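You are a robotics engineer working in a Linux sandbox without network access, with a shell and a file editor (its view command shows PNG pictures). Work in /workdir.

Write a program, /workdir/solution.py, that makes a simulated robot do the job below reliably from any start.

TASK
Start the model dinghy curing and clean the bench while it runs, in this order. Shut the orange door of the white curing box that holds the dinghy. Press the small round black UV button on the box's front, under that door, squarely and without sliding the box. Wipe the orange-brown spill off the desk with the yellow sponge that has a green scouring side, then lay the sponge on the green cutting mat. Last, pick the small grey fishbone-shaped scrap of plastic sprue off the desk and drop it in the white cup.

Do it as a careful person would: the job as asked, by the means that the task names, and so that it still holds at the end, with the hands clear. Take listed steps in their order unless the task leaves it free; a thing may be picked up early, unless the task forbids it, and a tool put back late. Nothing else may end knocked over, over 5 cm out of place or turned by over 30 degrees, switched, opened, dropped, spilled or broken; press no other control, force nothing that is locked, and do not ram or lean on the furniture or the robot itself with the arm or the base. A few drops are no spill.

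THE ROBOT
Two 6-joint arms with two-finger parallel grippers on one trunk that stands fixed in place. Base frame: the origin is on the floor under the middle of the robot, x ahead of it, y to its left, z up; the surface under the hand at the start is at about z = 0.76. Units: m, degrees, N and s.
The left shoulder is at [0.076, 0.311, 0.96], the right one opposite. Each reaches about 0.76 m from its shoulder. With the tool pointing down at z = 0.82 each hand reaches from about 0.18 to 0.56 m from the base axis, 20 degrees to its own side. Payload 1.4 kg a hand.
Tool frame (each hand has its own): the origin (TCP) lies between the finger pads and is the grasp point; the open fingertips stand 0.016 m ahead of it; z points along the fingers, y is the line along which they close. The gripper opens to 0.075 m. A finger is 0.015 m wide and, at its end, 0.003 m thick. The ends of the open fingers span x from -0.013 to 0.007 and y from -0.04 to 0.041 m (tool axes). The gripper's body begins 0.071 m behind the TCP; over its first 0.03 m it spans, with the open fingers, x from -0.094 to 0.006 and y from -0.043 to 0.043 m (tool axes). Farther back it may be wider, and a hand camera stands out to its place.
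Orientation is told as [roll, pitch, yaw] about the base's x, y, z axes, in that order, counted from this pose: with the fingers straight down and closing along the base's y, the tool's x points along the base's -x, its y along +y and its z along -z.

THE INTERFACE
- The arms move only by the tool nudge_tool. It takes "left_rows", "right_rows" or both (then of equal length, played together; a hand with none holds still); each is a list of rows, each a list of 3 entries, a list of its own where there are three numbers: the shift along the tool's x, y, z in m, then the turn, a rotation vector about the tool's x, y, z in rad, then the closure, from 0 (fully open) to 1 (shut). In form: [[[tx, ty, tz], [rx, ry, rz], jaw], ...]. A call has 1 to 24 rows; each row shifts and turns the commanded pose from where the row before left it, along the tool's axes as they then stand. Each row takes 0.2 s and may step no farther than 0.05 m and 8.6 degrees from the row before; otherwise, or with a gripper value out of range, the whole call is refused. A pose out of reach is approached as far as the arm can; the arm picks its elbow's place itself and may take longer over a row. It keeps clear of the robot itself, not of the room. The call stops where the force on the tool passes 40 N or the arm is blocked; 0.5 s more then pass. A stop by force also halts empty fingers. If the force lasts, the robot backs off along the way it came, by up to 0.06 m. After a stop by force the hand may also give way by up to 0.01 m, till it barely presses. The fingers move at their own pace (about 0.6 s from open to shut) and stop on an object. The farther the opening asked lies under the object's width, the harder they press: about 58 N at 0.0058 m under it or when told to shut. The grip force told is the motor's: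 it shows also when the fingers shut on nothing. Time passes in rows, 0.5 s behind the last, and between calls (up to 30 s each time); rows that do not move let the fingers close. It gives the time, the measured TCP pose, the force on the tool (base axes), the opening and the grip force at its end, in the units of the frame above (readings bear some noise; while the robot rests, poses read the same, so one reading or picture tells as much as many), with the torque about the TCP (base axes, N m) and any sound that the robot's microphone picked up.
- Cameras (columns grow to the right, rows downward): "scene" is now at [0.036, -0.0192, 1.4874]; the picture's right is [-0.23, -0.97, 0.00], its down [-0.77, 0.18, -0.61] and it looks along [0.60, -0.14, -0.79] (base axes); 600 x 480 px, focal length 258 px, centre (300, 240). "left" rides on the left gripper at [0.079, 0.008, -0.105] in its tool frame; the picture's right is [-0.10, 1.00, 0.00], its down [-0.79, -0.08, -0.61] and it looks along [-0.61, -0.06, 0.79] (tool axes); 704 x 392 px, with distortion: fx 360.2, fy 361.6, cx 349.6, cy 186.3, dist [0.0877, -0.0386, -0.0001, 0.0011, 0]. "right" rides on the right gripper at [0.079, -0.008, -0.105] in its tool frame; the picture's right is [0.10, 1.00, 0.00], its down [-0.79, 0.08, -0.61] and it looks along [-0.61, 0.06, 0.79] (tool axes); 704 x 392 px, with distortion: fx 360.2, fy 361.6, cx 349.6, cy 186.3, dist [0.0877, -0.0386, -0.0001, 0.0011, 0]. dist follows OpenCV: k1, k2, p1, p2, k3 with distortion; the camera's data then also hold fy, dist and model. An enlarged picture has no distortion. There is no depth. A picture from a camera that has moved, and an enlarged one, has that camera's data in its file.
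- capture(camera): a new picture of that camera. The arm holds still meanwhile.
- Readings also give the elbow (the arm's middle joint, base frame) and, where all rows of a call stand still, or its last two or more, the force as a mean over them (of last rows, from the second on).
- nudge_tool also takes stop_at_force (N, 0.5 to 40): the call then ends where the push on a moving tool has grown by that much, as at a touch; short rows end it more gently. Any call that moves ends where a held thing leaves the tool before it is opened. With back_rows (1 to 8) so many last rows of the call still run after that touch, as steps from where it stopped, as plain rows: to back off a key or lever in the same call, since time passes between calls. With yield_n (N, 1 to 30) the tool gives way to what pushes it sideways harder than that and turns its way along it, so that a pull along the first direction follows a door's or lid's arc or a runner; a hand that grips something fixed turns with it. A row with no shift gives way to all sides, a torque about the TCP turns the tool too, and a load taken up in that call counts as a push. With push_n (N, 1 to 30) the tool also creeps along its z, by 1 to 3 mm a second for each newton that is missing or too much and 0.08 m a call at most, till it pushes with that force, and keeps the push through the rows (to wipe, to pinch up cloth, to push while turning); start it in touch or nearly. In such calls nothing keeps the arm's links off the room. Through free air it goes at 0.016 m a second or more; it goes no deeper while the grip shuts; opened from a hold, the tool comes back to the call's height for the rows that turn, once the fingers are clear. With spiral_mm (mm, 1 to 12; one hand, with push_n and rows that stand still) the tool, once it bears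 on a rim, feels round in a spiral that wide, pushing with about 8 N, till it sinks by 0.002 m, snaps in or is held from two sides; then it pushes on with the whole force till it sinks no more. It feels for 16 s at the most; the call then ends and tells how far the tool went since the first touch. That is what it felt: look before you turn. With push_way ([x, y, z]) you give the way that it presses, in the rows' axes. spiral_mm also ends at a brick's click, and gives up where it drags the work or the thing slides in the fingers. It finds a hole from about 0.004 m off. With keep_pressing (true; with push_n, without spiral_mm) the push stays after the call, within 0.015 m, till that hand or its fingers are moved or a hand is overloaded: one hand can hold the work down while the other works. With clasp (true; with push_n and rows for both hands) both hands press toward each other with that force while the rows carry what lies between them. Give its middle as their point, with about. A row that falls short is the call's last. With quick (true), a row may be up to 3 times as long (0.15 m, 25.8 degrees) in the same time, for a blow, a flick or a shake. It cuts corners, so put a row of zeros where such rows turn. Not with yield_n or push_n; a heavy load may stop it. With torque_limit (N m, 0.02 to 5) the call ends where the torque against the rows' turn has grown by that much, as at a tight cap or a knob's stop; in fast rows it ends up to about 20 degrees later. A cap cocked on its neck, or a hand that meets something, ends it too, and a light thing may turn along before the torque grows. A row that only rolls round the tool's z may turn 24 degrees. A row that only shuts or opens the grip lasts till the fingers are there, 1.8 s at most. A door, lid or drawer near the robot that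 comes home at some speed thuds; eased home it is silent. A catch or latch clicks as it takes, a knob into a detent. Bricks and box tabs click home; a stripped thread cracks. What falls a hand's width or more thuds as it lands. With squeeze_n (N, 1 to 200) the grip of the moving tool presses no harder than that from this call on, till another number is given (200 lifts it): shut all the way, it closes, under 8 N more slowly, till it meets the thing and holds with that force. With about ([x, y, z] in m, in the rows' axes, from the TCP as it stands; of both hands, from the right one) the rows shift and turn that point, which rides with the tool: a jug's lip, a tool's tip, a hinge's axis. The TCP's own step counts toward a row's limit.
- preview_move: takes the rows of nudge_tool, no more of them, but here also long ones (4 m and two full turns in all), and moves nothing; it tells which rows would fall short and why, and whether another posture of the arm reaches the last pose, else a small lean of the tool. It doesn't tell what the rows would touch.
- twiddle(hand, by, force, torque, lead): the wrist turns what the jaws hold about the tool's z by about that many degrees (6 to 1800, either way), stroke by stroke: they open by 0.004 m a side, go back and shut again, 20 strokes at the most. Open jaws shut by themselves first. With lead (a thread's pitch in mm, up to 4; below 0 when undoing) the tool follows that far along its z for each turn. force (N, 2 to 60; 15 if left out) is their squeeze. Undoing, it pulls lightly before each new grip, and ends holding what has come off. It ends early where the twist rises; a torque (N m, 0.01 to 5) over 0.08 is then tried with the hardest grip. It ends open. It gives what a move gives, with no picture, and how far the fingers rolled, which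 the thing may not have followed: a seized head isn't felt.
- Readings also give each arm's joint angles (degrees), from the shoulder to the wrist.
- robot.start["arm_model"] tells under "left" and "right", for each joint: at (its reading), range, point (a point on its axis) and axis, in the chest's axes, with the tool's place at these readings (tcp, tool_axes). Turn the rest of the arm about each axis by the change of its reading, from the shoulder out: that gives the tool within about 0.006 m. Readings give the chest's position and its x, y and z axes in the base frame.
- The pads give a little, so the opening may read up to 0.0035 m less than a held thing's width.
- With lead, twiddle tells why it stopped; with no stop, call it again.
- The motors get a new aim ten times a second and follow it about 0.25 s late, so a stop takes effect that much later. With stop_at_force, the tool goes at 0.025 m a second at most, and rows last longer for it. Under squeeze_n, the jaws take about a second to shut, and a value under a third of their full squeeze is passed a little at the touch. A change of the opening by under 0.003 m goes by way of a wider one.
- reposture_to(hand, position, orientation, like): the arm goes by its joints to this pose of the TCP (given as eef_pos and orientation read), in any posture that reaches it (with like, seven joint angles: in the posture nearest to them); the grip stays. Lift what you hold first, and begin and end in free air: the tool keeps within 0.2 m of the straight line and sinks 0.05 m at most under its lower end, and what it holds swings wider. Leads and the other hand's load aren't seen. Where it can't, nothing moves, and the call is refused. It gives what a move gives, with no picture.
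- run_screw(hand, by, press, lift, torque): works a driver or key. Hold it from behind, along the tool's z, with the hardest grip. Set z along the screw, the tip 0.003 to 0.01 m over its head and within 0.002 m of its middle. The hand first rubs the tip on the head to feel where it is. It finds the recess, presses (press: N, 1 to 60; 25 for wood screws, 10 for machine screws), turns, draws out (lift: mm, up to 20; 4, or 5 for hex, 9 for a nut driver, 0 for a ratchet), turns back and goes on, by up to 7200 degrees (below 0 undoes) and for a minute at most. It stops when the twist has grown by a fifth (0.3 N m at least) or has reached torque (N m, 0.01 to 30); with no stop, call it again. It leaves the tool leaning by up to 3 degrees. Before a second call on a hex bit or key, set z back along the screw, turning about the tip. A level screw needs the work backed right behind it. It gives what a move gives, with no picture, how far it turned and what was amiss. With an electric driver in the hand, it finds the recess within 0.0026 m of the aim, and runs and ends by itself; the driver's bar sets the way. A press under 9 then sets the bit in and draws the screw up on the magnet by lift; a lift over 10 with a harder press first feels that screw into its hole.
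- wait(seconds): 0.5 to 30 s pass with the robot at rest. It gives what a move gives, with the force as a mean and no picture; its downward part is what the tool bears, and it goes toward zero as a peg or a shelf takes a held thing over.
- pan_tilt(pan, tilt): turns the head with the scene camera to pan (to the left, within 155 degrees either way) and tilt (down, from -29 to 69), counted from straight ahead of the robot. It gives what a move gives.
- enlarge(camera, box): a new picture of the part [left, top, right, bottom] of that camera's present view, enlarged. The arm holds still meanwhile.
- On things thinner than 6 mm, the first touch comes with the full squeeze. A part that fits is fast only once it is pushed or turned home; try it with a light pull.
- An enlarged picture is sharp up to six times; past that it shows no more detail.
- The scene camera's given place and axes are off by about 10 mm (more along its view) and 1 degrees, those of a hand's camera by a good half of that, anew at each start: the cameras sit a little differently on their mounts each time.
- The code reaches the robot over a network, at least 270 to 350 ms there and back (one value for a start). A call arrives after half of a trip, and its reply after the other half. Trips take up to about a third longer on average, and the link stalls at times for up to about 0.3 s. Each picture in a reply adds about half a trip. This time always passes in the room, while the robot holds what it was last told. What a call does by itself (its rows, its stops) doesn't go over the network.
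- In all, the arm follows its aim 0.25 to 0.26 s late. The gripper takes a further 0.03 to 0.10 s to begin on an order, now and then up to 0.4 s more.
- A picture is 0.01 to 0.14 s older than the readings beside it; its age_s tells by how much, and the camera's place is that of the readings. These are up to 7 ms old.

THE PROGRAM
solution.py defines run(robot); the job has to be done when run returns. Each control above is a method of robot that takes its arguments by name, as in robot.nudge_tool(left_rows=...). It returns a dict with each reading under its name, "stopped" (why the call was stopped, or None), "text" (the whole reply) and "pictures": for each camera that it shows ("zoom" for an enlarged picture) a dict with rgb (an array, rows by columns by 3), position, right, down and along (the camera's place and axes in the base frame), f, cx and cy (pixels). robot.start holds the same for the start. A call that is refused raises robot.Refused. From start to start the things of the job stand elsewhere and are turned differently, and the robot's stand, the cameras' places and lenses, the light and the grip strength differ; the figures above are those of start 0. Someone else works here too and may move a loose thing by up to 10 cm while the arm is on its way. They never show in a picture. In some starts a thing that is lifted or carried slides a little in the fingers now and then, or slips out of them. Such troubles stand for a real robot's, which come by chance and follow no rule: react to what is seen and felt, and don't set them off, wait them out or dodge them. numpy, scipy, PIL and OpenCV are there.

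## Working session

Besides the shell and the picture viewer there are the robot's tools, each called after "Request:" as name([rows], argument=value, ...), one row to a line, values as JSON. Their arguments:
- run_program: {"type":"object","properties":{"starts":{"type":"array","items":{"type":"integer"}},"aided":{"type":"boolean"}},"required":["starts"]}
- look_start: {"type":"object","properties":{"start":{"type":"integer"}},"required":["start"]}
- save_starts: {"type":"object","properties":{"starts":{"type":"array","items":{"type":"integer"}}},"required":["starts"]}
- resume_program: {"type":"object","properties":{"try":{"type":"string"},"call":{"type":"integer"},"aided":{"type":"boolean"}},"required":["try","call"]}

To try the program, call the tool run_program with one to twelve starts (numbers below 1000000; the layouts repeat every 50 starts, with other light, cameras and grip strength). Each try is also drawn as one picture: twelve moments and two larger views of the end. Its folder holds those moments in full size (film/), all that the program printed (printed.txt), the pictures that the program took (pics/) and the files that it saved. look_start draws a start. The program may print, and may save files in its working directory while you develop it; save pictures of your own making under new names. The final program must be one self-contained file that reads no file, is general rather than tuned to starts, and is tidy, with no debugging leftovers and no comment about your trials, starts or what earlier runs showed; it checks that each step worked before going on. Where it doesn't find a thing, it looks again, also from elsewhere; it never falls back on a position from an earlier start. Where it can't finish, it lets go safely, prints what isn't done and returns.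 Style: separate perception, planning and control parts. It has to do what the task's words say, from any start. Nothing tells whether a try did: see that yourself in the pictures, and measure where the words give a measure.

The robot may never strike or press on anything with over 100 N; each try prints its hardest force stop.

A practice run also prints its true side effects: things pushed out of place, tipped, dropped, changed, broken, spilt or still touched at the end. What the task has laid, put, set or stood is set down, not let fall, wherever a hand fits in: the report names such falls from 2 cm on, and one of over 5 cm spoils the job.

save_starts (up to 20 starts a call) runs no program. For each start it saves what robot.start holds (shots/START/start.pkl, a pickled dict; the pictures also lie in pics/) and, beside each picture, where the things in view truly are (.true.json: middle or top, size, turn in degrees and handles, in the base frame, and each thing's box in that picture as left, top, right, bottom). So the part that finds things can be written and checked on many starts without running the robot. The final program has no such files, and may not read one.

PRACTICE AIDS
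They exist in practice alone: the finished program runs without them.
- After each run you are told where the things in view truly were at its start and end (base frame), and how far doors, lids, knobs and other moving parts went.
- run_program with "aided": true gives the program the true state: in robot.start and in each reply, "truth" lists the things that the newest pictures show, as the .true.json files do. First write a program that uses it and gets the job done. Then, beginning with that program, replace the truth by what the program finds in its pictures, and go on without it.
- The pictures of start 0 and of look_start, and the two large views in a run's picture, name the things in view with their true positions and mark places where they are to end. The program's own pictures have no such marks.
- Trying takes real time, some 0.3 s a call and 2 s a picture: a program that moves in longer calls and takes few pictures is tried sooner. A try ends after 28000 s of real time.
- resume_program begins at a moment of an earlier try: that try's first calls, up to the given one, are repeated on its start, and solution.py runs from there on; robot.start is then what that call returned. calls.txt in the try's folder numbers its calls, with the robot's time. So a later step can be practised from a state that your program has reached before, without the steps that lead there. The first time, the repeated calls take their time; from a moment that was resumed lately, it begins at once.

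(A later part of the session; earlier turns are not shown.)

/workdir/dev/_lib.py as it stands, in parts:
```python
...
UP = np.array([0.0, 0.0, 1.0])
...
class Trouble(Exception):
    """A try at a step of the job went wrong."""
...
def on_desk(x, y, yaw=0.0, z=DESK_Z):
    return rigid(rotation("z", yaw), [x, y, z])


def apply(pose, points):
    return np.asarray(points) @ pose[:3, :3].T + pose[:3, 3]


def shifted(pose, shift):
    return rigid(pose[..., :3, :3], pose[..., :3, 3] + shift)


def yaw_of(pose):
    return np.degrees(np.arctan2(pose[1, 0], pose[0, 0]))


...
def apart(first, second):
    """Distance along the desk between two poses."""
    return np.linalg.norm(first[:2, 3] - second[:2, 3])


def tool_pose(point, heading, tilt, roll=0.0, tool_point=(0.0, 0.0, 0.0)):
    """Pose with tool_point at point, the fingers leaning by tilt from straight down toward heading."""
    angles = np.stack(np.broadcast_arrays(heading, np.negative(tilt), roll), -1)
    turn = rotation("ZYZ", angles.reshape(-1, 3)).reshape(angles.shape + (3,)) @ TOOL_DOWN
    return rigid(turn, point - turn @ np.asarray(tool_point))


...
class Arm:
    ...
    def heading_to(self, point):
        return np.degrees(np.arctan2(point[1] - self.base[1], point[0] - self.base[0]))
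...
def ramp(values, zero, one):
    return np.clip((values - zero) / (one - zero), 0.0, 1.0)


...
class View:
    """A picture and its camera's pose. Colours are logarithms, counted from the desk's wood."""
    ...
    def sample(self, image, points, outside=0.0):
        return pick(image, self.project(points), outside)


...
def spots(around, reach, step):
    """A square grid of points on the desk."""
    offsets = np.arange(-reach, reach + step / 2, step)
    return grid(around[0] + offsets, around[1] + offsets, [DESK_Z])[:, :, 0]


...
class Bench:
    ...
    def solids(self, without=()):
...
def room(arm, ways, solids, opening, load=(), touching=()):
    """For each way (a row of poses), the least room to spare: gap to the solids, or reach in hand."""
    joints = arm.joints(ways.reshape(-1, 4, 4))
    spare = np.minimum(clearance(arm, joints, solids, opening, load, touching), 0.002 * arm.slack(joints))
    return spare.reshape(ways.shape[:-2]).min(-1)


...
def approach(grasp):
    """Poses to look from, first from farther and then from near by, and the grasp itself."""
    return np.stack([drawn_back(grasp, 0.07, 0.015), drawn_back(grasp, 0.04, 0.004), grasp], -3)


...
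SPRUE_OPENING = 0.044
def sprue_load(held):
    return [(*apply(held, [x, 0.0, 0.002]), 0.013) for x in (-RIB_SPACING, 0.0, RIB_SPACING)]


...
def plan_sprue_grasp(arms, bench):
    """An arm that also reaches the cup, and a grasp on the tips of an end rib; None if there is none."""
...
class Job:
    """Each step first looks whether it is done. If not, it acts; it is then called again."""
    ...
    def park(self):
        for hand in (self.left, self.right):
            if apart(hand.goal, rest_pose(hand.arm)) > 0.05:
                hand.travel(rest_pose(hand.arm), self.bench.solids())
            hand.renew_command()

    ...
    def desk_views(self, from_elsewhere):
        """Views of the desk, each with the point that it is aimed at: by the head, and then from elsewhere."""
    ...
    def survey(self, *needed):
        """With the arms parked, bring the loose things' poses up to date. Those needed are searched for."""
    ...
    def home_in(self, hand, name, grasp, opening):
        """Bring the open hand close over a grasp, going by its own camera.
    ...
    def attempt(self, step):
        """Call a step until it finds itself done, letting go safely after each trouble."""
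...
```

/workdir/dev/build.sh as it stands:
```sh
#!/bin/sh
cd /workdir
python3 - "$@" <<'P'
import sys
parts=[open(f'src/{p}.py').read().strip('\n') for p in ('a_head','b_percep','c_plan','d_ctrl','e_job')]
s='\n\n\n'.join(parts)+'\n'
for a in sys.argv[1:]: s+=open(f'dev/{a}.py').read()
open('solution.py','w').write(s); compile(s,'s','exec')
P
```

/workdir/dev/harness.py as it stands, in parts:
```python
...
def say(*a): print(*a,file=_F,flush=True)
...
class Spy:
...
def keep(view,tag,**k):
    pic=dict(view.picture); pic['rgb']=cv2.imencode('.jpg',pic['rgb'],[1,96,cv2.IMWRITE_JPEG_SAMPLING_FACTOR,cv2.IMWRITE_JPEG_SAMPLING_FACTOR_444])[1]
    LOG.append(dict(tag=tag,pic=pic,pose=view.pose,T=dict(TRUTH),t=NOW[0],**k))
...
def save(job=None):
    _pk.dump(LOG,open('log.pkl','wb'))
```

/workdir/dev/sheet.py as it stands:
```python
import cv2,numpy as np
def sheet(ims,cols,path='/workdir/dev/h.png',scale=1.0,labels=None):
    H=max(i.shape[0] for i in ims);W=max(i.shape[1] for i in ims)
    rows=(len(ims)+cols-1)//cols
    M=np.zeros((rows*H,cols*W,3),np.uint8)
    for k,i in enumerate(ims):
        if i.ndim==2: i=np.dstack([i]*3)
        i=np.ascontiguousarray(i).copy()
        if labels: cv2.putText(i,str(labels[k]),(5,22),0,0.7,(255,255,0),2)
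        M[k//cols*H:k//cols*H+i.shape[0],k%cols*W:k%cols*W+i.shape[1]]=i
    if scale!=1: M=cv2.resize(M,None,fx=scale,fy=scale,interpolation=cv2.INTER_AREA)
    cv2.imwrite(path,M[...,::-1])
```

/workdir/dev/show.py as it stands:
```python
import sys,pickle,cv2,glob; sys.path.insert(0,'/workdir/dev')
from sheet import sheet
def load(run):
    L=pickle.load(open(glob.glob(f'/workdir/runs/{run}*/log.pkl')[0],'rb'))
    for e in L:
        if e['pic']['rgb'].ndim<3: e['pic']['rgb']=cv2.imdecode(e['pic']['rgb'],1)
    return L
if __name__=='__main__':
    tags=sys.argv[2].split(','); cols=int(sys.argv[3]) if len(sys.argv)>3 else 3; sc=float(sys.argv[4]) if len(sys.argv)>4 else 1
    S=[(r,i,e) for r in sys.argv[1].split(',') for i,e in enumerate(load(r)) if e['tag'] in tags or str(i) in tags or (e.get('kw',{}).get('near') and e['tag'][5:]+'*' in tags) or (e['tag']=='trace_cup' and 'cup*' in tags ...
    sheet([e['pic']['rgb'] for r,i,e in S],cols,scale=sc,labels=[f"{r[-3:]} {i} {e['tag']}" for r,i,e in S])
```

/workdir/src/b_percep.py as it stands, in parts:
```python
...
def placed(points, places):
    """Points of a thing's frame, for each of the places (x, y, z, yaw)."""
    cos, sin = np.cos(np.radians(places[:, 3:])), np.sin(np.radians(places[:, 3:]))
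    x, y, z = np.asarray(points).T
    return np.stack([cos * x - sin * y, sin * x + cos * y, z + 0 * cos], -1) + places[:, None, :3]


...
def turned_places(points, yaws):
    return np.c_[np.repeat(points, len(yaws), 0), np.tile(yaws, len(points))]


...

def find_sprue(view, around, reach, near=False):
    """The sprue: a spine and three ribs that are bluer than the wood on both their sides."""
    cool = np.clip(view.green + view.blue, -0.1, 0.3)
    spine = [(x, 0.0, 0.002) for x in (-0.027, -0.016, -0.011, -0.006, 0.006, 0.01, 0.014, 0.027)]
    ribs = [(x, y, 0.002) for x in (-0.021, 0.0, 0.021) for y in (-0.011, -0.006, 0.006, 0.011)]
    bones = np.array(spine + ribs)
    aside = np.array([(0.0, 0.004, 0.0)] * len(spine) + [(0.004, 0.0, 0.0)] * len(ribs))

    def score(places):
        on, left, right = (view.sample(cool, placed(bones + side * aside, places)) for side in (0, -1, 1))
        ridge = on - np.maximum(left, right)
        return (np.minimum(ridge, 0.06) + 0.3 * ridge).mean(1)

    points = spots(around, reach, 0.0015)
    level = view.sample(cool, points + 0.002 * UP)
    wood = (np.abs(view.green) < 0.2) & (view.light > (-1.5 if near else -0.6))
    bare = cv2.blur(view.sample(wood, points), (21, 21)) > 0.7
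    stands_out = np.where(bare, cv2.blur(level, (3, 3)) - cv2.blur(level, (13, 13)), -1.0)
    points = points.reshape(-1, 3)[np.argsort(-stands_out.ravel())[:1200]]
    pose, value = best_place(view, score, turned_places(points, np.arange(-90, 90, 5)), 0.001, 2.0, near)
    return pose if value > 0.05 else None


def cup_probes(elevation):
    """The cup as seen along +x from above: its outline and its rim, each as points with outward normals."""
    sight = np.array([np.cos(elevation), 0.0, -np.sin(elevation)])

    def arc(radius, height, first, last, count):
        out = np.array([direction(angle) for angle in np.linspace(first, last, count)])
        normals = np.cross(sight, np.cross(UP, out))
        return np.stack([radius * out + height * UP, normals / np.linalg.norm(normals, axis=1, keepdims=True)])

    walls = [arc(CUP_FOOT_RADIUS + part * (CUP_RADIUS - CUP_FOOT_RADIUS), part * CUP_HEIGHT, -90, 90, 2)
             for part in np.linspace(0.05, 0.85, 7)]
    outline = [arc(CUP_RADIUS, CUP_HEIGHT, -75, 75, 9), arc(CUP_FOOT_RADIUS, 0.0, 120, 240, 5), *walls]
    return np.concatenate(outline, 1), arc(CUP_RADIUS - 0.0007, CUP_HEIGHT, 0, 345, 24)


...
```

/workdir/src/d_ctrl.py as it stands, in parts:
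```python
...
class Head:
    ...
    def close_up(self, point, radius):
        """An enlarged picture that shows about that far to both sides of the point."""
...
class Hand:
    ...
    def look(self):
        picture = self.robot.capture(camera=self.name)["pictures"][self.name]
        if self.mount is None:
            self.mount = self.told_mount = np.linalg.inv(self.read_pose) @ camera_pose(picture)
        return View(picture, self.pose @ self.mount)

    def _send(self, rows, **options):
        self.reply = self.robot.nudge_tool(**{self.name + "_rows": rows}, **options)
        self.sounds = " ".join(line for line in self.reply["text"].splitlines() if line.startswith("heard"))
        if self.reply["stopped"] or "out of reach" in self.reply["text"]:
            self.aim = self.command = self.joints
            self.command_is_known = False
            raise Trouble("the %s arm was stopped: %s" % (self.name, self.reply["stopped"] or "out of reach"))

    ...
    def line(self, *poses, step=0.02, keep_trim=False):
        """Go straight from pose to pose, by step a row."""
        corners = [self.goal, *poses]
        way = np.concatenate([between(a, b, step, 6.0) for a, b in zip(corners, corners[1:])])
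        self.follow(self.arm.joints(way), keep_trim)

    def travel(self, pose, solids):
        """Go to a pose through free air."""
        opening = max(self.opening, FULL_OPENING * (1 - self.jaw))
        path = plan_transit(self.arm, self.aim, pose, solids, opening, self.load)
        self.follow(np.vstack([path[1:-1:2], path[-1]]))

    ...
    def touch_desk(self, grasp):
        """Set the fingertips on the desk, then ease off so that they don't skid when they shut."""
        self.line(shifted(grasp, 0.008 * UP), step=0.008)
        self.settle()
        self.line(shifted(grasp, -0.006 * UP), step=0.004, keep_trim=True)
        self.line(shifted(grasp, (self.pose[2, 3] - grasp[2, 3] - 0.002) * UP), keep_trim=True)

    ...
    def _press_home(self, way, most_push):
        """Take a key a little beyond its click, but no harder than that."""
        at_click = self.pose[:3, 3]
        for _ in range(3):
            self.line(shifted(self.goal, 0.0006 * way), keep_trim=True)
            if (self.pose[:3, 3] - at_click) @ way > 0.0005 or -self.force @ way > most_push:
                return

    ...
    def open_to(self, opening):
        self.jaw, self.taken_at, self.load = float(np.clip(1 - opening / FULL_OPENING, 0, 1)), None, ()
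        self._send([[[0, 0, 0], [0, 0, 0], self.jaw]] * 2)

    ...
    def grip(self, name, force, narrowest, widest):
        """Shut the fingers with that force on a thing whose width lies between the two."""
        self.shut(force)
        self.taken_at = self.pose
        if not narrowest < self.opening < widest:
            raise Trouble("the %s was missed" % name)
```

```bash
cd /workdir && sed -i 's/@ way > 0.0005 or -self.force/@ way > 0.0009 or -self.force/' src/d_ctrl.py && grep -n "0.0009" src/d_ctrl.py && cat > dev/onmat.py <<'P'

# ---- dev only: lay the sprue on the mat, as after a slip, and take pictures of it there
def run(robot):
    try:
        j=Job(Spy(robot)); b=j.bench
        j.attempt(j.get_ready)
        rng=np.random.default_rng(int(abs(robot.start['left_eef_pos'][0])*1e5))
        j.survey('sprue','cup')
        arm,grasp=plan_sprue_grasp([j.left.arm],b); h=j.left
        seen,grasp=j.home_in(h,'sprue',grasp,SPRUE_OPENING); h.touch_desk(grasp); h.grip('sprue',20.0,0.018,0.032)
        held=np.linalg.inv(grasp)@seen; h.load=sprue_load(held); h.line(shifted(grasp,0.05*UP),step=0.008)
        for k in range(200):
            place=b.mat@on_desk(rng.uniform(-0.08,0.06),rng.uniform(0.05,0.14),rng.choice([0,90,180,270,rng.uniform(0,360),rng.uniform(0,360)]),z=0.003)
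            tool=place@np.linalg.inv(held)
            if room(arm,approach(tool),b.solids(without=('desk',)),SPRUE_OPENING,h.load)>0.015: break
        h.travel(shifted(tool,0.05*UP),b.solids()); h.line(shifted(tool,0.004*UP),step=0.006); h.open_to(SPRUE_OPENING)
        for p in approach(tool)[1::-1]:
            h.line(p,step=0.012); keep(h.look(),'near',place=place)
        j.park()
        for view,middle in j.desk_views(False): keep(view,'head',place=place)
        keep(j.head.close_up(b.mat[:3,3],0.2),'mat',place=place)
    finally: save()
P
dev/build.sh harness full onmat
```

```text
187:            if (self.pose[:3, 3] - at_click) @ way > 0.0009 or -self.force @ way > most_push:
```

Request:
run_program(starts=[321,323,324,326,327,328,329,330], aided=true)

```text
start 321: the program crashed; ended at 37 s after 20 calls; force stops 0; side effects: sponge was laid on the spill, not wiped over it; picture: runs/044_start321/film.png
truly, at the start (base frame, m): curing box door middle [0.616, 0.204, 0.881], turned to 50.0 degrees (shut 0.0, open 110.0); curing box start button middle [0.698, 0.105, 0.787], slid to -0.0 (shut 0.0, open 0.002); sponge middle [0.426, -0.007, 0.776]; work mat top [0.5, -0.23, 0.763], turned -90.0 degrees; scrap sprue middle [0.564, 0.21, 0.762], turned -25.0 degrees; mixing cup middle [0.614, 0.048, 0.79], turned 117.0 degrees; work mat middle [0.5, -0.23, 0.761], turned -90.0 degrees
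truly, at the end (base frame, m): curing box door middle [0.616, 0.204, 0.881], turned to 50.0 degrees (shut 0.0, open 110.0); curing box start button middle [0.698, 0.105, 0.787], slid to -0.0 (shut 0.0, open 0.002); sponge middle [0.426, -0.007, 0.776]; work mat top [0.5, -0.23, 0.763], turned -90.0 degrees; scrap sprue middle [0.564, 0.21, 0.762], turned -25.0 degrees; mixing cup middle [0.614, 0.048, 0.79], turned 117.0 degrees
truly, parts that move: curing box door turns from 0 (shut) to 110 (open) degrees: 50 at the start, 50 to 50 on the way, 50 at the end; curing box start button slides from 0 (shut) to 2 (open) mm: -0 at the start, -0 to -0 on the way, -0 at the end
Traceback (most recent call last):
  File "solution.py", line 2010, in run
    arm,grasp=plan_sprue_grasp([j.left.arm],b); h=j.left
    ^^^^^^^^^
TypeError: cannot unpack non-iterable NoneType object

start 323: the program crashed; ended at 42 s after 21 calls; force stops 0; side effects: sponge was laid on the spill, not wiped over it; picture: runs/044_start323/film.png
truly, at the start (base frame, m): curing box door middle [0.566, 0.254, 0.881], turned to 50.0 degrees (shut 0.0, open 110.0); curing box start button middle [0.648, 0.155, 0.787], slid to -0.0 (shut 0.0, open 0.002); sponge middle [0.3, 0.039, 0.776]; work mat top [0.45, -0.18, 0.763], turned -90.0 degrees; scrap sprue middle [0.494, 0.297, 0.762], turned 136.0 degrees; mixing cup middle [0.62, 0.024, 0.79], turned -63.0 degrees; work mat middle [0.45, -0.18, 0.761], turned -90.0 degrees
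truly, at the end (base frame, m): curing box door middle [0.566, 0.254, 0.881], turned to 50.0 degrees (shut 0.0, open 110.0); curing box start button middle [0.648, 0.155, 0.787], slid to -0.0 (shut 0.0, open 0.002); sponge middle [0.3, 0.039, 0.776]; work mat top [0.45, -0.18, 0.763], turned -90.0 degrees; scrap sprue middle [0.494, 0.297, 0.762], turned 136.0 degrees; mixing cup middle [0.62, 0.024, 0.79], turned -63.0 degrees; spare rudder middle [0.4, -0.78, 0.762], turned -90.0 degrees
truly, parts that move: curing box door turns from 0 (shut) to 110 (open) degrees: 50 at the start, 50 to 50 on the way, 50 at the end; curing box start button slides from 0 (shut) to 2 (open) mm: -0 at the start, -0 to -0 on the way, -0 at the end
Traceback (most recent call last):
  File "solution.py", line 2010, in run
    arm,grasp=plan_sprue_grasp([j.left.arm],b); h=j.left
    ^^^^^^^^^
TypeError: cannot unpack non-iterable NoneType object

start 324: the program crashed; ended at 57 s after 32 calls; force stops 0; side effects: sprue is still touched; sponge was laid on the spill, not wiped over it; picture: runs/044_start324/film.png
truly, at the start (base frame, m): curing box door middle [0.616, 0.254, 0.881], turned to 50.0 degrees (shut 0.0, open 110.0); sponge middle [0.384, 0.039, 0.776]; work mat top [0.5, -0.18, 0.763], turned -90.0 degrees; scrap sprue middle [0.441, 0.319, 0.762], turned -81.0 degrees; mixing cup middle [0.688, -0.016, 0.79], turned -61.0 degrees; work mat middle [0.5, -0.18, 0.761], turned -90.0 degrees
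truly, at the end (base frame, m): curing box door middle [0.616, 0.254, 0.881], turned to 50.0 degrees (shut 0.0, open 110.0); curing box start button middle [0.698, 0.155, 0.787], slid to -0.0 (shut 0.0, open 0.002); sponge middle [0.384, 0.039, 0.776]; work mat top [0.5, -0.18, 0.763], turned -90.0 degrees; scrap sprue middle [0.438, 0.318, 0.808], turned -80.0 degrees; mixing cup middle [0.688, -0.016, 0.79], turned -61.0 degrees; resin dinghy middle [0.79, 0.22, 0.823], turned -90.0 degrees; curing box middle [0.79, 0.22, 0.855], turned -90.0 degrees; spare rudder middle [0.45, -0.78, 0.762], turned -90.0 degrees
truly, parts that move: curing box door turns from 0 (shut) to 110 (open) degrees: 50 at the start, 50 to 50 on the way, 50 at the end; curing box start button slides from 0 (shut) to 2 (open) mm: -0 at the start, -0 to -0 on the way, -0 at the end
Traceback (most recent call last):
  File "solution.py", line 2017, in run
    h.travel(shifted(tool,0.05*UP),b.solids()); h.line(shifted(tool,0.004*UP),step=0.006); h.open_to(SPRUE_OPENING)
    ~~~~~~~~^^^^^^^^^^^^^^^^^^^^^^^^^^^^^^^^^^
  File "solution.py", line 1316, in travel
    path = plan_transit(self.arm, self.aim, pose, solids, opening, self.load)
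  File "solution.py", line 778, in plan_transit
    raise Trouble("a pose is out of reach")
<run_path>.Trouble: a pose is out of reach

start 326: the program crashed; ended at 64 s after 33 calls; force stops 0; side effects: sprue is still touched; sponge was laid on the spill, not wiped over it; picture: runs/044_start326/film.png
truly, at the start (base frame, m): curing box door middle [0.516, 0.154, 0.881], turned to 50.0 degrees (shut 0.0, open 110.0); curing box start button middle [0.598, 0.055, 0.787], slid to -0.0 (shut 0.0, open 0.002); sponge middle [0.255, -0.05, 0.776]; work mat top [0.4, -0.28, 0.763], turned -90.0 degrees; scrap sprue middle [0.384, 0.167, 0.762], turned 81.0 degrees; mixing cup middle [0.489, 0.042, 0.79], turned 118.0 degrees; work mat middle [0.4, -0.28, 0.761], turned -90.0 degrees
truly, at the end (base frame, m): curing box door middle [0.516, 0.154, 0.881], turned to 50.0 degrees (shut 0.0, open 110.0); curing box start button middle [0.598, 0.055, 0.787], slid to -0.0 (shut 0.0, open 0.002); sponge middle [0.255, -0.05, 0.776]; work mat top [0.4, -0.28, 0.763], turned -90.0 degrees; scrap sprue middle [0.382, 0.168, 0.806], turned 84.0 degrees; mixing cup middle [0.489, 0.042, 0.79], turned 118.0 degrees; resin dinghy middle [0.69, 0.12, 0.823], turned -90.0 degrees; curing box middle [0.69, 0.12, 0.855], turned -90.0 degrees; work mat middle [0.4, -0.28, 0.761], turned -90.0 degrees
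truly, parts that move: curing box door turns from 0 (shut) to 110 (open) degrees: 50 at the start, 50 to 50 on the way, 50 at the end; curing box start button slides from 0 (shut) to 2 (open) mm: -0 at the start, -0 to -0 on the way, -0 at the end; parts scale tare button slides from 0 (shut) to 2 (open) mm: -0 at the start, -0 to -0 on the way, -0 at the end; charger start button slides from 0 (shut) to 2 (open) mm: -0 at the start, -0 to -0 on the way, -0 at the end
Traceback (most recent call last):
  File "solution.py", line 2017, in run
    h.travel(shifted(tool,0.05*UP),b.solids()); h.line(shifted(tool,0.004*UP),step=0.006); h.open_to(SPRUE_OPENING)
    ~~~~~~~~^^^^^^^^^^^^^^^^^^^^^^^^^^^^^^^^^^
  File "solution.py", line 1316, in travel
    path = plan_transit(self.arm, self.aim, pose, solids, opening, self.load)
  File "solution.py", line 778, in plan_transit
    raise Trouble("a pose is out of reach")
<run_path>.Trouble: a pose is out of reach

start 327: the program crashed; ended at 61 s after 33 calls; force stops 0; side effects: sprue is still touched; sponge was laid on the spill, not wiped over it; picture: runs/044_start327/film.png
truly, at the start (base frame, m): curing box door middle [0.566, 0.154, 0.881], turned to 50.0 degrees (shut 0.0, open 110.0); curing box start button middle [0.648, 0.055, 0.787], slid to -0.0 (shut 0.0, open 0.002); sponge middle [0.286, -0.048, 0.776]; work mat top [0.45, -0.28, 0.763], turned -90.0 degrees; scrap sprue middle [0.471, 0.214, 0.762], turned 150.0 degrees; mixing cup middle [0.463, 0.046, 0.79], turned 50.0 degrees; work mat middle [0.45, -0.28, 0.761], turned -90.0 degrees
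truly, at the end (base frame, m): curing box door middle [0.566, 0.154, 0.881], turned to 50.0 degrees (shut 0.0, open 110.0); sponge middle [0.286, -0.048, 0.776]; work mat top [0.45, -0.28, 0.763], turned -90.0 degrees; scrap sprue middle [0.464, 0.216, 0.803], turned 151.0 degrees; mixing cup middle [0.463, 0.046, 0.79], turned 50.0 degrees; resin dinghy middle [0.74, 0.12, 0.823], turned -90.0 degrees; curing box middle [0.74, 0.12, 0.855], turned -90.0 degrees; work mat middle [0.45, -0.28, 0.761], turned -90.0 degrees
truly, parts that move: curing box door turns from 0 (shut) to 110 (open) degrees: 50 at the start, 50 to 50 on the way, 50 at the end; curing box start button slides from 0 (shut) to 2 (open) mm: -0 at the start, -0 to -0 on the way, -0 at the end; parts scale tare button slides from 0 (shut) to 2 (open) mm: -0 at the start, -0 to -0 on the way, -0 at the end
Traceback (most recent call last):
  File "solution.py", line 2017, in run
    h.travel(shifted(tool,0.05*UP),b.solids()); h.line(shifted(tool,0.004*UP),step=0.006); h.open_to(SPRUE_OPENING)
    ~~~~~~~~^^^^^^^^^^^^^^^^^^^^^^^^^^^^^^^^^^
  File "solution.py", line 1316, in travel
    path = plan_transit(self.arm, self.aim, pose, solids, opening, self.load)
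  File "solution.py", line 778, in plan_transit
    raise Trouble("a pose is out of reach")
<run_path>.Trouble: a pose is out of reach

start 328: the program crashed; ended at 39 s after 20 calls; force stops 0; side effects: sponge was laid on the spill, not wiped over it; picture: runs/044_start328/film.png
truly, at the start (base frame, m): curing box door middle [0.566, 0.254, 0.881], turned to 50.0 degrees (shut 0.0, open 110.0); sponge middle [0.394, 0.035, 0.776]; scrap sprue middle [0.446, 0.252, 0.762], turned -176.0 degrees; mixing cup middle [0.582, 0.056, 0.79], turned 76.0 degrees; work mat middle [0.45, -0.18, 0.761], turned -90.0 degrees
truly, at the end (base frame, m): curing box door middle [0.566, 0.254, 0.881], turned to 50.0 degrees (shut 0.0, open 110.0); curing box start button middle [0.648, 0.155, 0.787], slid to -0.0 (shut 0.0, open 0.002); sponge middle [0.394, 0.035, 0.776]; work mat top [0.45, -0.18, 0.763], turned -90.0 degrees; scrap sprue middle [0.446, 0.252, 0.762], turned -176.0 degrees; mixing cup middle [0.582, 0.056, 0.79], turned 76.0 degrees; spare rudder middle [0.4, -0.78, 0.762], turned -90.0 degrees
truly, parts that move: curing box door turns from 0 (shut) to 110 (open) degrees: 50 at the start, 50 to 50 on the way, 50 at the end; curing box start button slides from 0 (shut) to 2 (open) mm: -0 at the start, -0 to -0 on the way, -0 at the end
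Traceback (most recent call last):
  File "solution.py", line 2010, in run
    arm,grasp=plan_sprue_grasp([j.left.arm],b); h=j.left
    ^^^^^^^^^
TypeError: cannot unpack non-iterable NoneType object

start 329: the program crashed; ended at 41 s after 21 calls; force stops 0; side effects: sponge was laid on the spill, not wiped over it; picture: runs/044_start329/film.png
truly, at the start (base frame, m): curing box door middle [0.566, 0.204, 0.881], turned to 50.0 degrees (shut 0.0, open 110.0); sponge middle [0.407, -0.009, 0.776]; scrap sprue middle [0.46, 0.168, 0.762], turned 178.0 degrees; mixing cup middle [0.545, -0.008, 0.79], turned -94.0 degrees; work mat middle [0.45, -0.23, 0.761], turned -90.0 degrees
truly, at the end (base frame, m): curing box door middle [0.566, 0.204, 0.881], turned to 50.0 degrees (shut 0.0, open 110.0); curing box start button middle [0.648, 0.105, 0.787], slid to -0.0 (shut 0.0, open 0.002); sponge middle [0.407, -0.009, 0.776]; work mat top [0.45, -0.23, 0.763], turned -90.0 degrees; scrap sprue middle [0.46, 0.168, 0.762], turned 178.0 degrees; mixing cup middle [0.545, -0.008, 0.79], turned -94.0 degrees; spare rudder middle [0.4, -0.83, 0.762], turned -90.0 degrees; work mat middle [0.45, -0.23, 0.761], turned -90.0 degrees
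truly, parts that move: curing box door turns from 0 (shut) to 110 (open) degrees: 50 at the start, 50 to 50 on the way, 50 at the end; curing box start button slides from 0 (shut) to 2 (open) mm: -0 at the start, -0 to -0 on the way, -0 at the end; parts scale tare button slides from 0 (shut) to 2 (open) mm: -0 at the start, -0 to -0 on the way, -0 at the end
Traceback (most recent call last):
  File "solution.py", line 2010, in run
    arm,grasp=plan_sprue_grasp([j.left.arm],b); h=j.left
    ^^^^^^^^^
TypeError: cannot unpack non-iterable NoneType object

start 330: the program ran to its end; ended at 92 s after 49 calls; force stops 0; side effects: sponge was laid on the spill, not wiped over it; picture: runs/044_start330/film.png
truly, at the start (base frame, m): curing box door middle [0.516, 0.204, 0.881], turned to 50.0 degrees (shut 0.0, open 110.0); curing box start button middle [0.598, 0.105, 0.787], slid to -0.0 (shut 0.0, open 0.002); sponge middle [0.369, -0.005, 0.776]; work mat top [0.4, -0.23, 0.763], turned -90.0 degrees; scrap sprue middle [0.401, 0.201, 0.762], turned -134.0 degrees; mixing cup middle [0.585, -0.098, 0.79], turned -65.0 degrees; work mat middle [0.4, -0.23, 0.761], turned -90.0 degrees
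truly, at the end (base frame, m): curing box door middle [0.516, 0.204, 0.881], turned to 50.0 degrees (shut 0.0, open 110.0); sponge middle [0.369, -0.005, 0.776]; work mat top [0.4, -0.23, 0.763], turned -90.0 degrees; scrap sprue middle [0.315, -0.134, 0.765], turned -177.0 degrees; mixing cup middle [0.585, -0.098, 0.79], turned -65.0 degrees; spare rudder middle [0.35, -0.83, 0.762], turned -90.0 degrees; work mat middle [0.4, -0.23, 0.761], turned -90.0 degrees
truly, parts that move: curing box door turns from 0 (shut) to 110 (open) degrees: 50 at the start, 50 to 50 on the way, 50 at the end; curing box start button slides from 0 (shut) to 2 (open) mm: -0 at the start, -0 to -0 on the way, -0 at the end; parts scale tare button slides from 0 (shut) to 2 (open) mm: -0 at the start, -0 to -0 on the way, -0 at the end; charger start button slides from 0 (shut) to 2 (open) mm: -0 at the start, -0 to -0 on the way, -0 at the end
```

```bash
cd /workdir && python3 dev/show.py 044_start330 near,mat,head 3 0.8
```

```text
(no output)
```

View /workdir/dev/h.png

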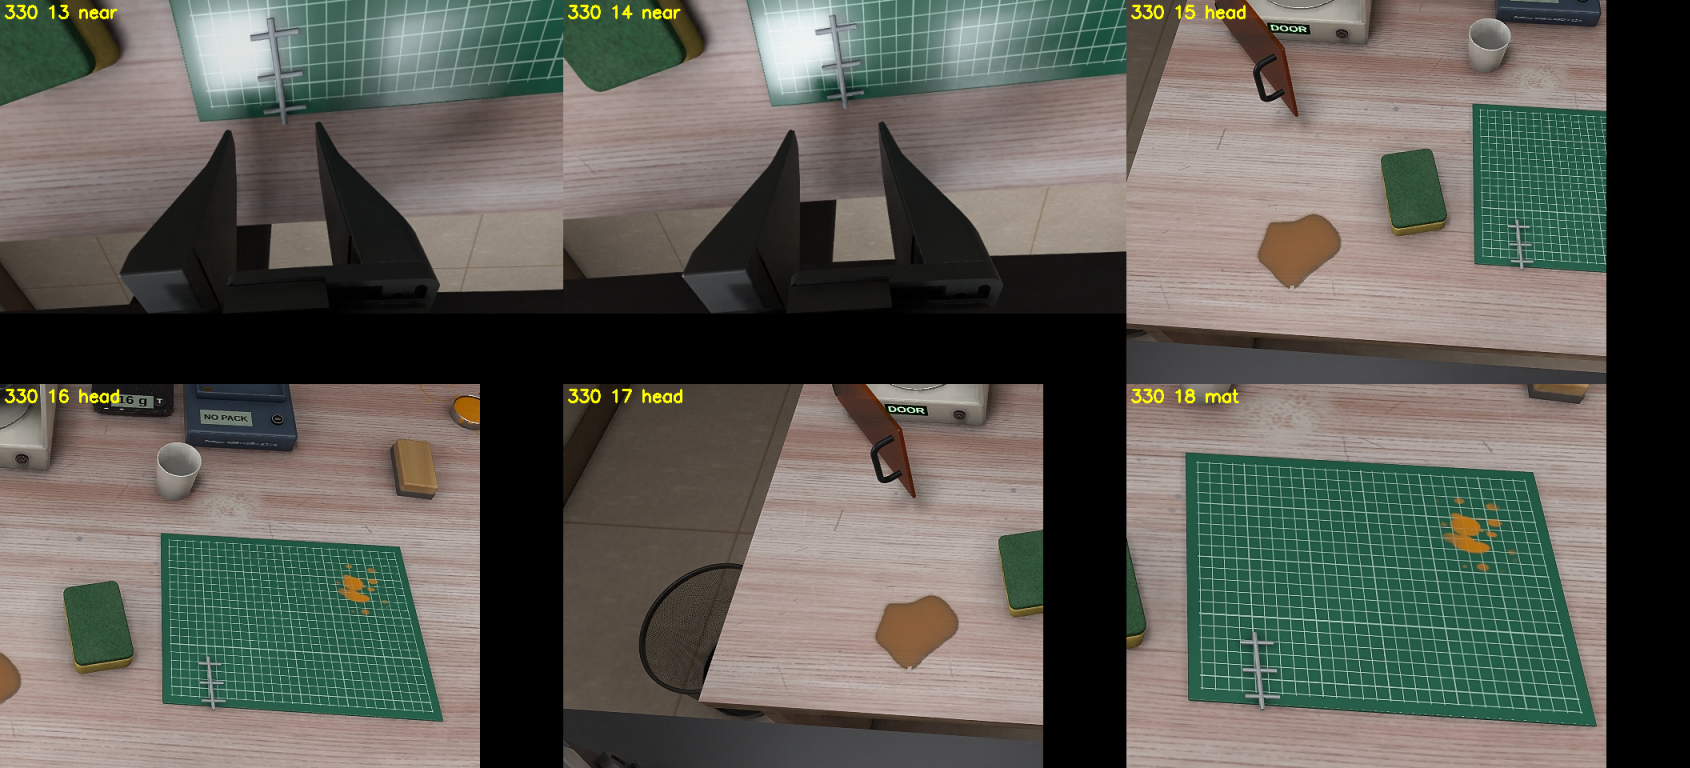

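```bash
cd /workdir && cat dev/_lib.py | head -20; cat > dev/r32.py <<'P'
import sys; sys.path.insert(0,'/workdir/dev')
import numpy as np,cv2
exec('\n'.join(open(f'/workdir/src/{p}.py').read() for p in ('a_head','b_percep')))
from show import load
from sheet import sheet
L=load('044_start330'); ims=[]
for i in (13,15,18):
    e=L[i]; v=View(e['pic'],e['pose']); c=e['place'][:3,3]
    P=spots(c,0.06,0.0004)+0.005*UP; P=P[::-1,::-1]
    g=v.sample(v.green,P); b=v.sample(v.blue,P); l=v.sample(v.light,P)
    rgb=np.dstack([v.sample(v.rgb[...,k],P) for k in range(3)]).astype(np.uint8)
    def im(x,lo,hi): return cv2.applyColorMap((ramp(x,lo,hi)*255).astype(np.uint8),cv2.COLORMAP_TURBO)[...,::-1].copy()
    ims+=[rgb,im(g,0,1),im(g+b,-0.1,0.9),im(l,-1.5,0.5)]
sheet(ims,4,scale=1.0)
P
python3 dev/r32.py
```

```text
"""Start the curing box and clean the bench.

The head camera maps the desk, each arm is calibrated on the cutting mat, and
every grasp or press is aimed once more through the camera of its own hand.

Parts: geometry, perception, planning, control, and the job that uses them.
Units are metres, degrees and newtons. Poses are 4 x 4 matrices in the base frame.
"""
import copy
import itertools
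from dataclasses import dataclass, field, replace
from functools import partial

import cv2
import numpy as np
from scipy.optimize import least_squares
from scipy.spatial.transform import Rotation

# =============================================================================
# Geometry
```

View /workdir/dev/h.png

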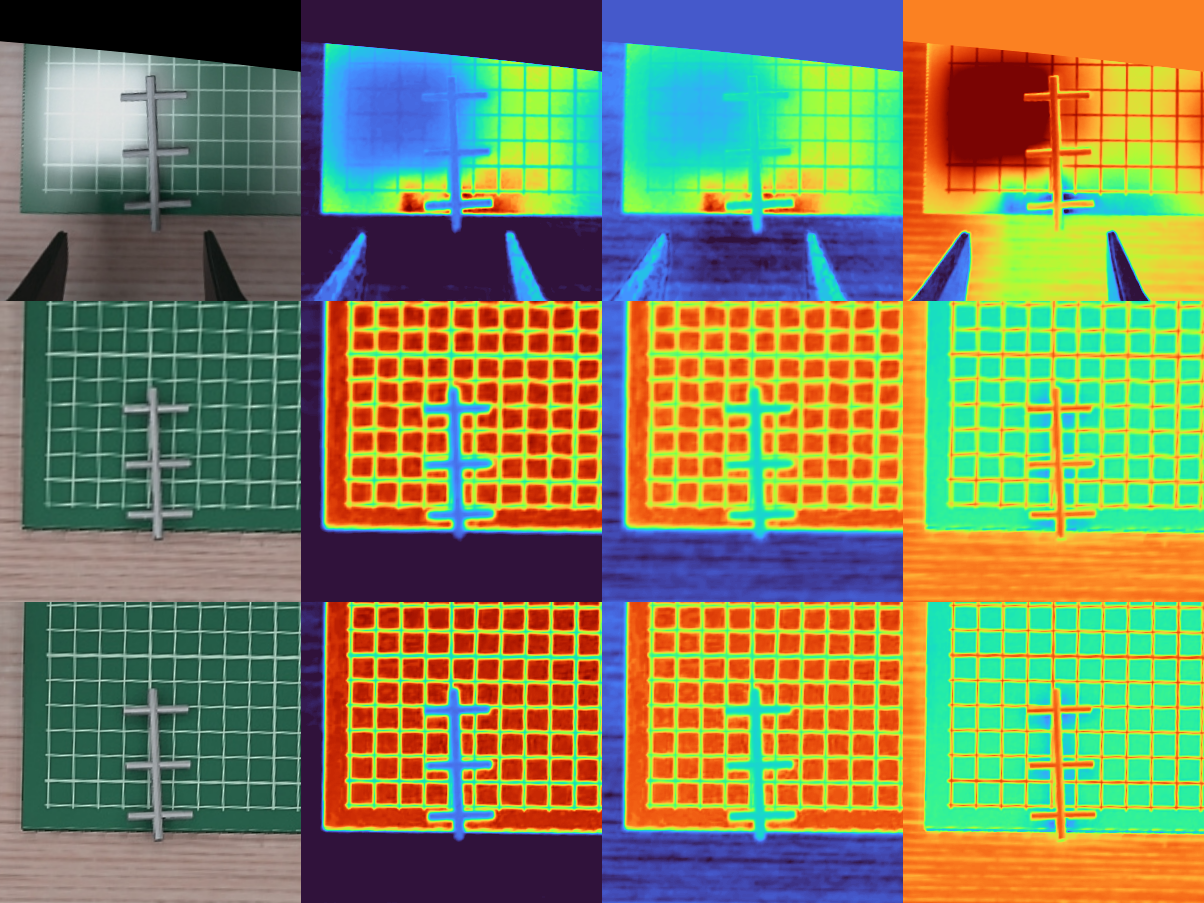

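```bash
cd /workdir && cat > dev/r33.py <<'P'
import sys,glob; sys.path.insert(0,'/workdir/dev')
import numpy as np,cv2
exec('\n'.join(open(f'/workdir/src/{p}.py').read() for p in ('a_head','b_percep')))
from show import load
from multiprocessing import Pool
spine = [(x, 0.0, 0.002) for x in (-0.027, -0.016, -0.011, -0.006, 0.006, 0.01, 0.014, 0.027)]
ribs = [(x, y, 0.002) for x in (-0.021, 0.0, 0.021) for y in (-0.011, -0.006, 0.006, 0.011)]
B=np.array(spine+ribs)
def f(run):
    out=[]
    for e in load(run):
        if e['tag']=='find_sprue' and e['result'] is not None:
            v=View(e['pic'],e['pose']); P=apply(e['result'],B)[None]
            out.append([bool(e['kw'].get('near'))]+[np.percentile(v.sample(c,P),q) for c in (v.green,v.light,v.green+v.blue) for q in (50,90)])
    return out
runs=[p.split('/')[-2] for p in sorted(glob.glob('runs/03[678]_*/log.pkl')+glob.glob('runs/04[23]_*/log.pkl'))]
with Pool(8) as p: R=np.array(sum(p.map(f,runs),[]))
np.set_printoptions(precision=2,suppress=True)
for n in (0,1):
    r=R[R[:,0]==n][:,1:]; print('near',n,len(r)); print(np.percentile(r,[0,5,50,95,100],axis=0))
P
export OMP_NUM_THREADS=1 OPENBLAS_NUM_THREADS=1; nproc; time python3 dev/r33.py
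```

```text
1
near 0 439
[[ 0.03  0.09 -0.14 -0.06  0.06  0.13]
 [ 0.09  0.11 -0.11 -0.04  0.13  0.15]
 [ 0.1   0.11 -0.04  0.02  0.15  0.17]
 [ 0.11  0.13  0.03  0.11  0.16  0.18]
 [ 0.12  0.14  0.09  0.16  0.17  0.2 ]]
near 1 129
[[ 0.06  0.07 -0.52 -0.45  0.12  0.12]
 [ 0.1   0.1  -0.37 -0.21  0.15  0.16]
 [ 0.11  0.12 -0.15 -0.05  0.18  0.19]
 [ 0.13  0.14  0.11  0.22  0.2   0.21]
 [ 0.15  0.16  0.24  0.45  0.21  0.23]]
real	0m7.511s
user	0m11.350s
sys	0m2.890s
```

```bash
cd /workdir && python3 - <<'P'
s=open('src/b_percep.py').read()
old=s[s.index('def find_sprue('):s.index('def cup_probes')]
new=old.replace('''    """The sprue: a spine and three ribs that are bluer than the wood on both their sides."""
    cool = np.clip(view.green + view.blue, -0.1, 0.3)
''','''    """The sprue: a spine and three ribs of a cool grey, with wood, mat or glare on both their sides."""
    cool = np.clip(view.green + view.blue, -0.1, 0.3) * ramp(view.green, 0.35, 0.22) * ramp(view.light, 0.55, 0.35)
''').replace('''    bare = cv2.blur(view.sample(wood, points), (21, 21)) > 0.7
''','''    bare = cv2.blur(view.sample(wood | (view.green > 0.2), points), (21, 21)) > 0.7
''')
assert new!=old
open('src/b_percep.py','w').write(s.replace(old,new))
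P
cat > dev/r34.py <<'P'
import sys,glob; sys.path.insert(0,'/workdir/dev')
import numpy as np,cv2
exec('\n'.join(open(f'/workdir/src/{p}.py').read() for p in ('a_head','b_percep')))
from show import load
_b=best_place; S=[0]
def best_place(*a,**k):
    r=_b(*a,**k); S[0]=r[1]; return r
for e in load('044_start330'):
    if e['tag'] in('near','head','mat'):
        v=View(e['pic'],e['pose']); n=e['tag']=='near'
        r=find_sprue(v,e['place'][:3,3],0.035 if n else 0.36,n); print(e['tag'],None if r is None else (r[:3,3].round(4),round(yaw_of(r))),round(S[0],3),e['place'][:3,3].round(4))
runs=[p.split('/')[-2] for p in sorted(sum([glob.glob(f'runs/{g}_*/log.pkl') for g in sys.argv[1:]],[]))]
none=[];found=[]
for run in runs:
    for i,e in enumerate(load(run)):
        if e['tag']=='find_sprue':
            r=find_sprue(View(e['pic'],e['pose']),*e['args'],**e['kw']); o=e['result']
            (none if o is None else found).append(S[0])
            if (r is None)!=(o is None) or (r is not None and apart(r,o)>0.001): print(run,i,e['kw'],None if o is None else o[:3,3].round(4),None if r is None else r[:3,3].round(4),round(S[0],3))
print(len(none),np.percentile(none,[50,90,99,100]).round(3),len(found),np.percentile(found,[0,1,10,50]).round(3))
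P
export OMP_NUM_THREADS=1 OPENBLAS_NUM_THREADS=1; time python3 dev/r34.py 042 043
```

```text
near (array([ 0.3239, -0.1365,  0.7748]), 1) 0.09 [ 0.3204 -0.1334  0.763 ]
near (array([ 0.3246, -0.1343,  0.7685]), 1) 0.073 [ 0.3204 -0.1334  0.763 ]
head (array([ 0.3173, -0.1362,  0.76  ]), 1) 0.123 [ 0.3204 -0.1334  0.763 ]
head (array([ 0.3174, -0.1366,  0.76  ]), 3) 0.127 [ 0.3204 -0.1334  0.763 ]
head None 0.03 [ 0.3204 -0.1334  0.763 ]
mat (array([ 0.3166, -0.136 ,  0.76  ]), 1) 0.122 [ 0.3204 -0.1334  0.763 ]
042_start270 58 {'near': True} [0.3285 0.2834 0.7606] [0.3271 0.2827 0.7637] 0.119
042_start270 64 {} None [ 0.7478 -0.1337  0.76  ] 0.05
042_start270 65 {} None [ 0.8273 -0.2436  0.76  ] 0.064
042_start300 64 {} None [ 0.8058 -0.2921  0.76  ] 0.051
042_start300 65 {} None [ 0.8661 -0.3015  0.76  ] 0.05
042_start301 58 {} None [ 0.8705 -0.1839  0.76  ] 0.051
042_start303 70 {} None [ 0.8231 -0.1782  0.76  ] 0.052
042_start307 51 {} None [ 0.7827 -0.2922  0.76  ] 0.054
042_start311 69 {} None [ 0.8087 -0.2821  0.76  ] 0.054
042_start318 67 {} None [ 0.8208 -0.2157  0.76  ] 0.053
042_start325 64 {} None [ 0.8155 -0.2483  0.76  ] 0.054
043_start313 59 {'near': True} [0.4906 0.309  0.7574] [0.4919 0.3112 0.7515] 0.097
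043_start313 66 {} None [ 0.7622 -0.1969  0.76  ] 0.058
043_start314 40 {'near': True} [0.4221 0.2662 0.7591] [0.4225 0.2651 0.7564] 0.102
043_start314 48 {} None [ 0.8273 -0.2727  0.76  ] 0.05
043_start315 71 {} None [ 0.8194 -0.1209  0.76  ] 0.057
043_start317 49 {} None [ 0.7772 -0.1474  0.76  ] 0.056
043_start319 66 {} None [ 0.8263 -0.2403  0.76  ] 0.058
74 [0.038 0.054 0.06  0.064] 229 [0.051 0.078 0.082 0.097]
real	1m9.598s
user	1m4.918s
sys	0m3.412s
```

```bash
cd /workdir && sed -i 's/ramp(view.light, 0.55, 0.35)/ramp(view.light, 0.7, 0.5)/; s/    bare = cv2.blur(view.sample(wood | (view.green > 0.2), points), (21, 21)) > 0.7/    mat = (view.green > 0.2) \& (view.blue < 0.08)\n    bare = cv2.blur(view.sample(wood | mat, points), (21, 21)) > 0.7/' src/b_percep.py && sed -i 's/apart(r,o)>0.001)/(apart(r,o)>0.001 or S[0]<0.07))/' dev/r34.py && export OMP_NUM_THREADS=1 OPENBLAS_NUM_THREADS=1; time python3 dev/r34.py 036 037 038 042 043
```

```text
near (array([ 0.3239, -0.1365,  0.7748]), 2) 0.084 [ 0.3204 -0.1334  0.763 ]
near (array([ 0.3249, -0.1344,  0.7692]), 1) 0.069 [ 0.3204 -0.1334  0.763 ]
head (array([ 0.3173, -0.1362,  0.76  ]), 1) 0.123 [ 0.3204 -0.1334  0.763 ]
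head (array([ 0.3174, -0.1366,  0.76  ]), 3) 0.127 [ 0.3204 -0.1334  0.763 ]
head None 0.03 [ 0.3204 -0.1334  0.763 ]
mat (array([ 0.3166, -0.136 ,  0.76  ]), 1) 0.122 [ 0.3204 -0.1334  0.763 ]
036_start173 40 {'near': True} [0.495  0.3008 0.7613] [0.496 0.3   0.759] 0.107
036_start230 41 {'near': True} [0.3944 0.2065 0.7605] [0.3964 0.2083 0.754 ] 0.095
037_start213 57 {'near': True} [0.4855 0.3133 0.7577] [0.4859 0.3147 0.7539] 0.098
042_start270 58 {'near': True} [0.3285 0.2834 0.7606] [0.3271 0.2827 0.7637] 0.119
043_start313 59 {'near': True} [0.4906 0.309  0.7574] [0.4919 0.3112 0.7515] 0.097
043_start314 40 {'near': True} [0.4221 0.2662 0.7591] [0.4225 0.2651 0.7564] 0.102
043_start320 60 {} [0.3349 0.3186 0.76  ] [0.3349 0.3186 0.76  ] 0.051
210 [0.036 0.041 0.045 0.047] 568 [0.051 0.077 0.081 0.096]
real	2m35.823s
user	2m28.466s
sys	0m7.821s
```

```bash
cd /workdir && python3 - <<'P'
s=open('src/b_percep.py').read()
old=s[s.index('def find_sprue('):s.index('def cup_probes')]
new='''def fit_sprue(view, image, ground, points, near):
    """A spine and three ribs that are brighter in the image than the bare ground on both their sides."""
    spine = [(x, 0.0, 0.002) for x in (-0.027, -0.016, -0.011, -0.006, 0.006, 0.01, 0.014, 0.027)]
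    ribs = [(x, y, 0.002) for x in (-0.021, 0.0, 0.021) for y in (-0.011, -0.006, 0.006, 0.011)]
    bones = np.array(spine + ribs)
    aside = np.array([(0.0, 0.004, 0.0)] * len(spine) + [(0.004, 0.0, 0.0)] * len(ribs))

    def score(places):
        on, left, right = (view.sample(image, placed(bones + side * aside, places)) for side in (0, -1, 1))
        ridge = on - np.maximum(left, right)
        return (np.minimum(ridge, 0.06) + 0.3 * ridge).mean(1)

    level = view.sample(image, points + 0.002 * UP)
    bare = cv2.blur(view.sample(ground, points), (21, 21)) > 0.7
    stands_out = np.where(bare, cv2.blur(level, (3, 3)) - cv2.blur(level, (13, 13)), -1.0)
    points = points.reshape(-1, 3)[np.argsort(-stands_out.ravel())[:1200]]
    return best_place(view, score, turned_places(points, np.arange(-90, 90, 5)), 0.001, 2.0, near)


def find_sprue(view, around, reach, near=False):
    """The sprue: bluer than the wood or, if it has fallen on the mat, greyer than that and duller than its glare."""
    points, cool = spots(around, reach, 0.0015), np.clip(view.green + view.blue, -0.1, 0.3)
    wood = (np.abs(view.green) < 0.2) & (view.light > (-1.5 if near else -0.6))
    pose, value = fit_sprue(view, cool, wood, points, near)
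    if value > 0.05:
        return pose
    grey = cool * ramp(view.green, 0.35, 0.22) * ramp(view.light, 0.55, 0.35)
    pose, value = fit_sprue(view, grey, wood | ((view.green > 0.2) & (view.blue < 0.08)), points, near)
    return pose if value > 0.06 else None


'''
open('src/b_percep.py','w').write(s.replace(old,new))
P
export OMP_NUM_THREADS=1 OPENBLAS_NUM_THREADS=1; time python3 dev/r34.py 036 037 038 042 043
cat > dev/onmat.py <<'P'

# ---- dev only: skip to the last step with the sponge on the mat, and let the sprue fall over the mat once
_aim0=Job.aim_at_cup; _FELL=[]
def _aim(j,h,held):
    if not _FELL:
        _FELL.append(1); b=j.bench
        rng=np.random.default_rng(int(abs(h.robot.start['left_eef_pos'][0])*1e5)); best=None
        for k in range(3000):
            p=apply(b.mat,[rng.uniform(-0.09,0.09),rng.uniform(0.03,0.145),0.07])
            if b.sponge is not None and np.linalg.norm((p-b.sponge[:3,3])[:2])<0.085: continue
            tool=tool_pose(p,h.arm.heading_to(p)+rng.uniform(-40,40),rng.uniform(10,50),rng.uniform(-30,30),tool_point=held[:3,3])
            if room(h.arm,tool[None],b.solids(),SPRUE_OPENING,h.load)>0.015: best=tool; break
        if best is not None:
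            h.travel(best,b.solids()); say('!! FORCED SLIP',p.round(3))
            h._send([[[0,0,0],[0,0,0],0.4]]*2); h._send([[[0,0,0],[0,0,0],1.0]]*4); raise Trouble('forced: lost')
    return _aim0(j,h,held)
Job.aim_at_cup=_aim
Job.press_button=lambda j: True
P
dev/build.sh harness full onmat
```

```text
near (array([ 0.3239, -0.1365,  0.7748]), 1) 0.09 [ 0.3204 -0.1334  0.763 ]
near (array([ 0.3246, -0.1343,  0.7685]), 1) 0.073 [ 0.3204 -0.1334  0.763 ]
head (array([ 0.3173, -0.1362,  0.76  ]), 1) 0.123 [ 0.3204 -0.1334  0.763 ]
head (array([ 0.3174, -0.1366,  0.76  ]), 3) 0.127 [ 0.3204 -0.1334  0.763 ]
head None 0.03 [ 0.3204 -0.1334  0.763 ]
mat (array([ 0.3166, -0.136 ,  0.76  ]), 1) 0.122 [ 0.3204 -0.1334  0.763 ]
036_start173 40 {'near': True} [0.495  0.3008 0.7613] [0.496 0.3   0.759] 0.107
036_start230 41 {'near': True} [0.3944 0.2065 0.7605] [0.3964 0.2083 0.754 ] 0.095
037_start213 57 {'near': True} [0.4855 0.3133 0.7577] [0.4859 0.3147 0.7539] 0.098
042_start270 58 {'near': True} [0.3285 0.2834 0.7606] [0.3271 0.2827 0.7637] 0.119
043_start313 59 {'near': True} [0.4906 0.309  0.7574] [0.4919 0.3112 0.7515] 0.097
043_start314 40 {'near': True} [0.4221 0.2662 0.7591] [0.4225 0.2651 0.7564] 0.102
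043_start320 60 {} [0.3349 0.3186 0.76  ] [0.3349 0.3186 0.76  ] 0.051
210 [0.036 0.041 0.045 0.047] 568 [0.051 0.077 0.081 0.096]
real	3m2.067s
user	2m54.490s
sys	0m8.752s
```

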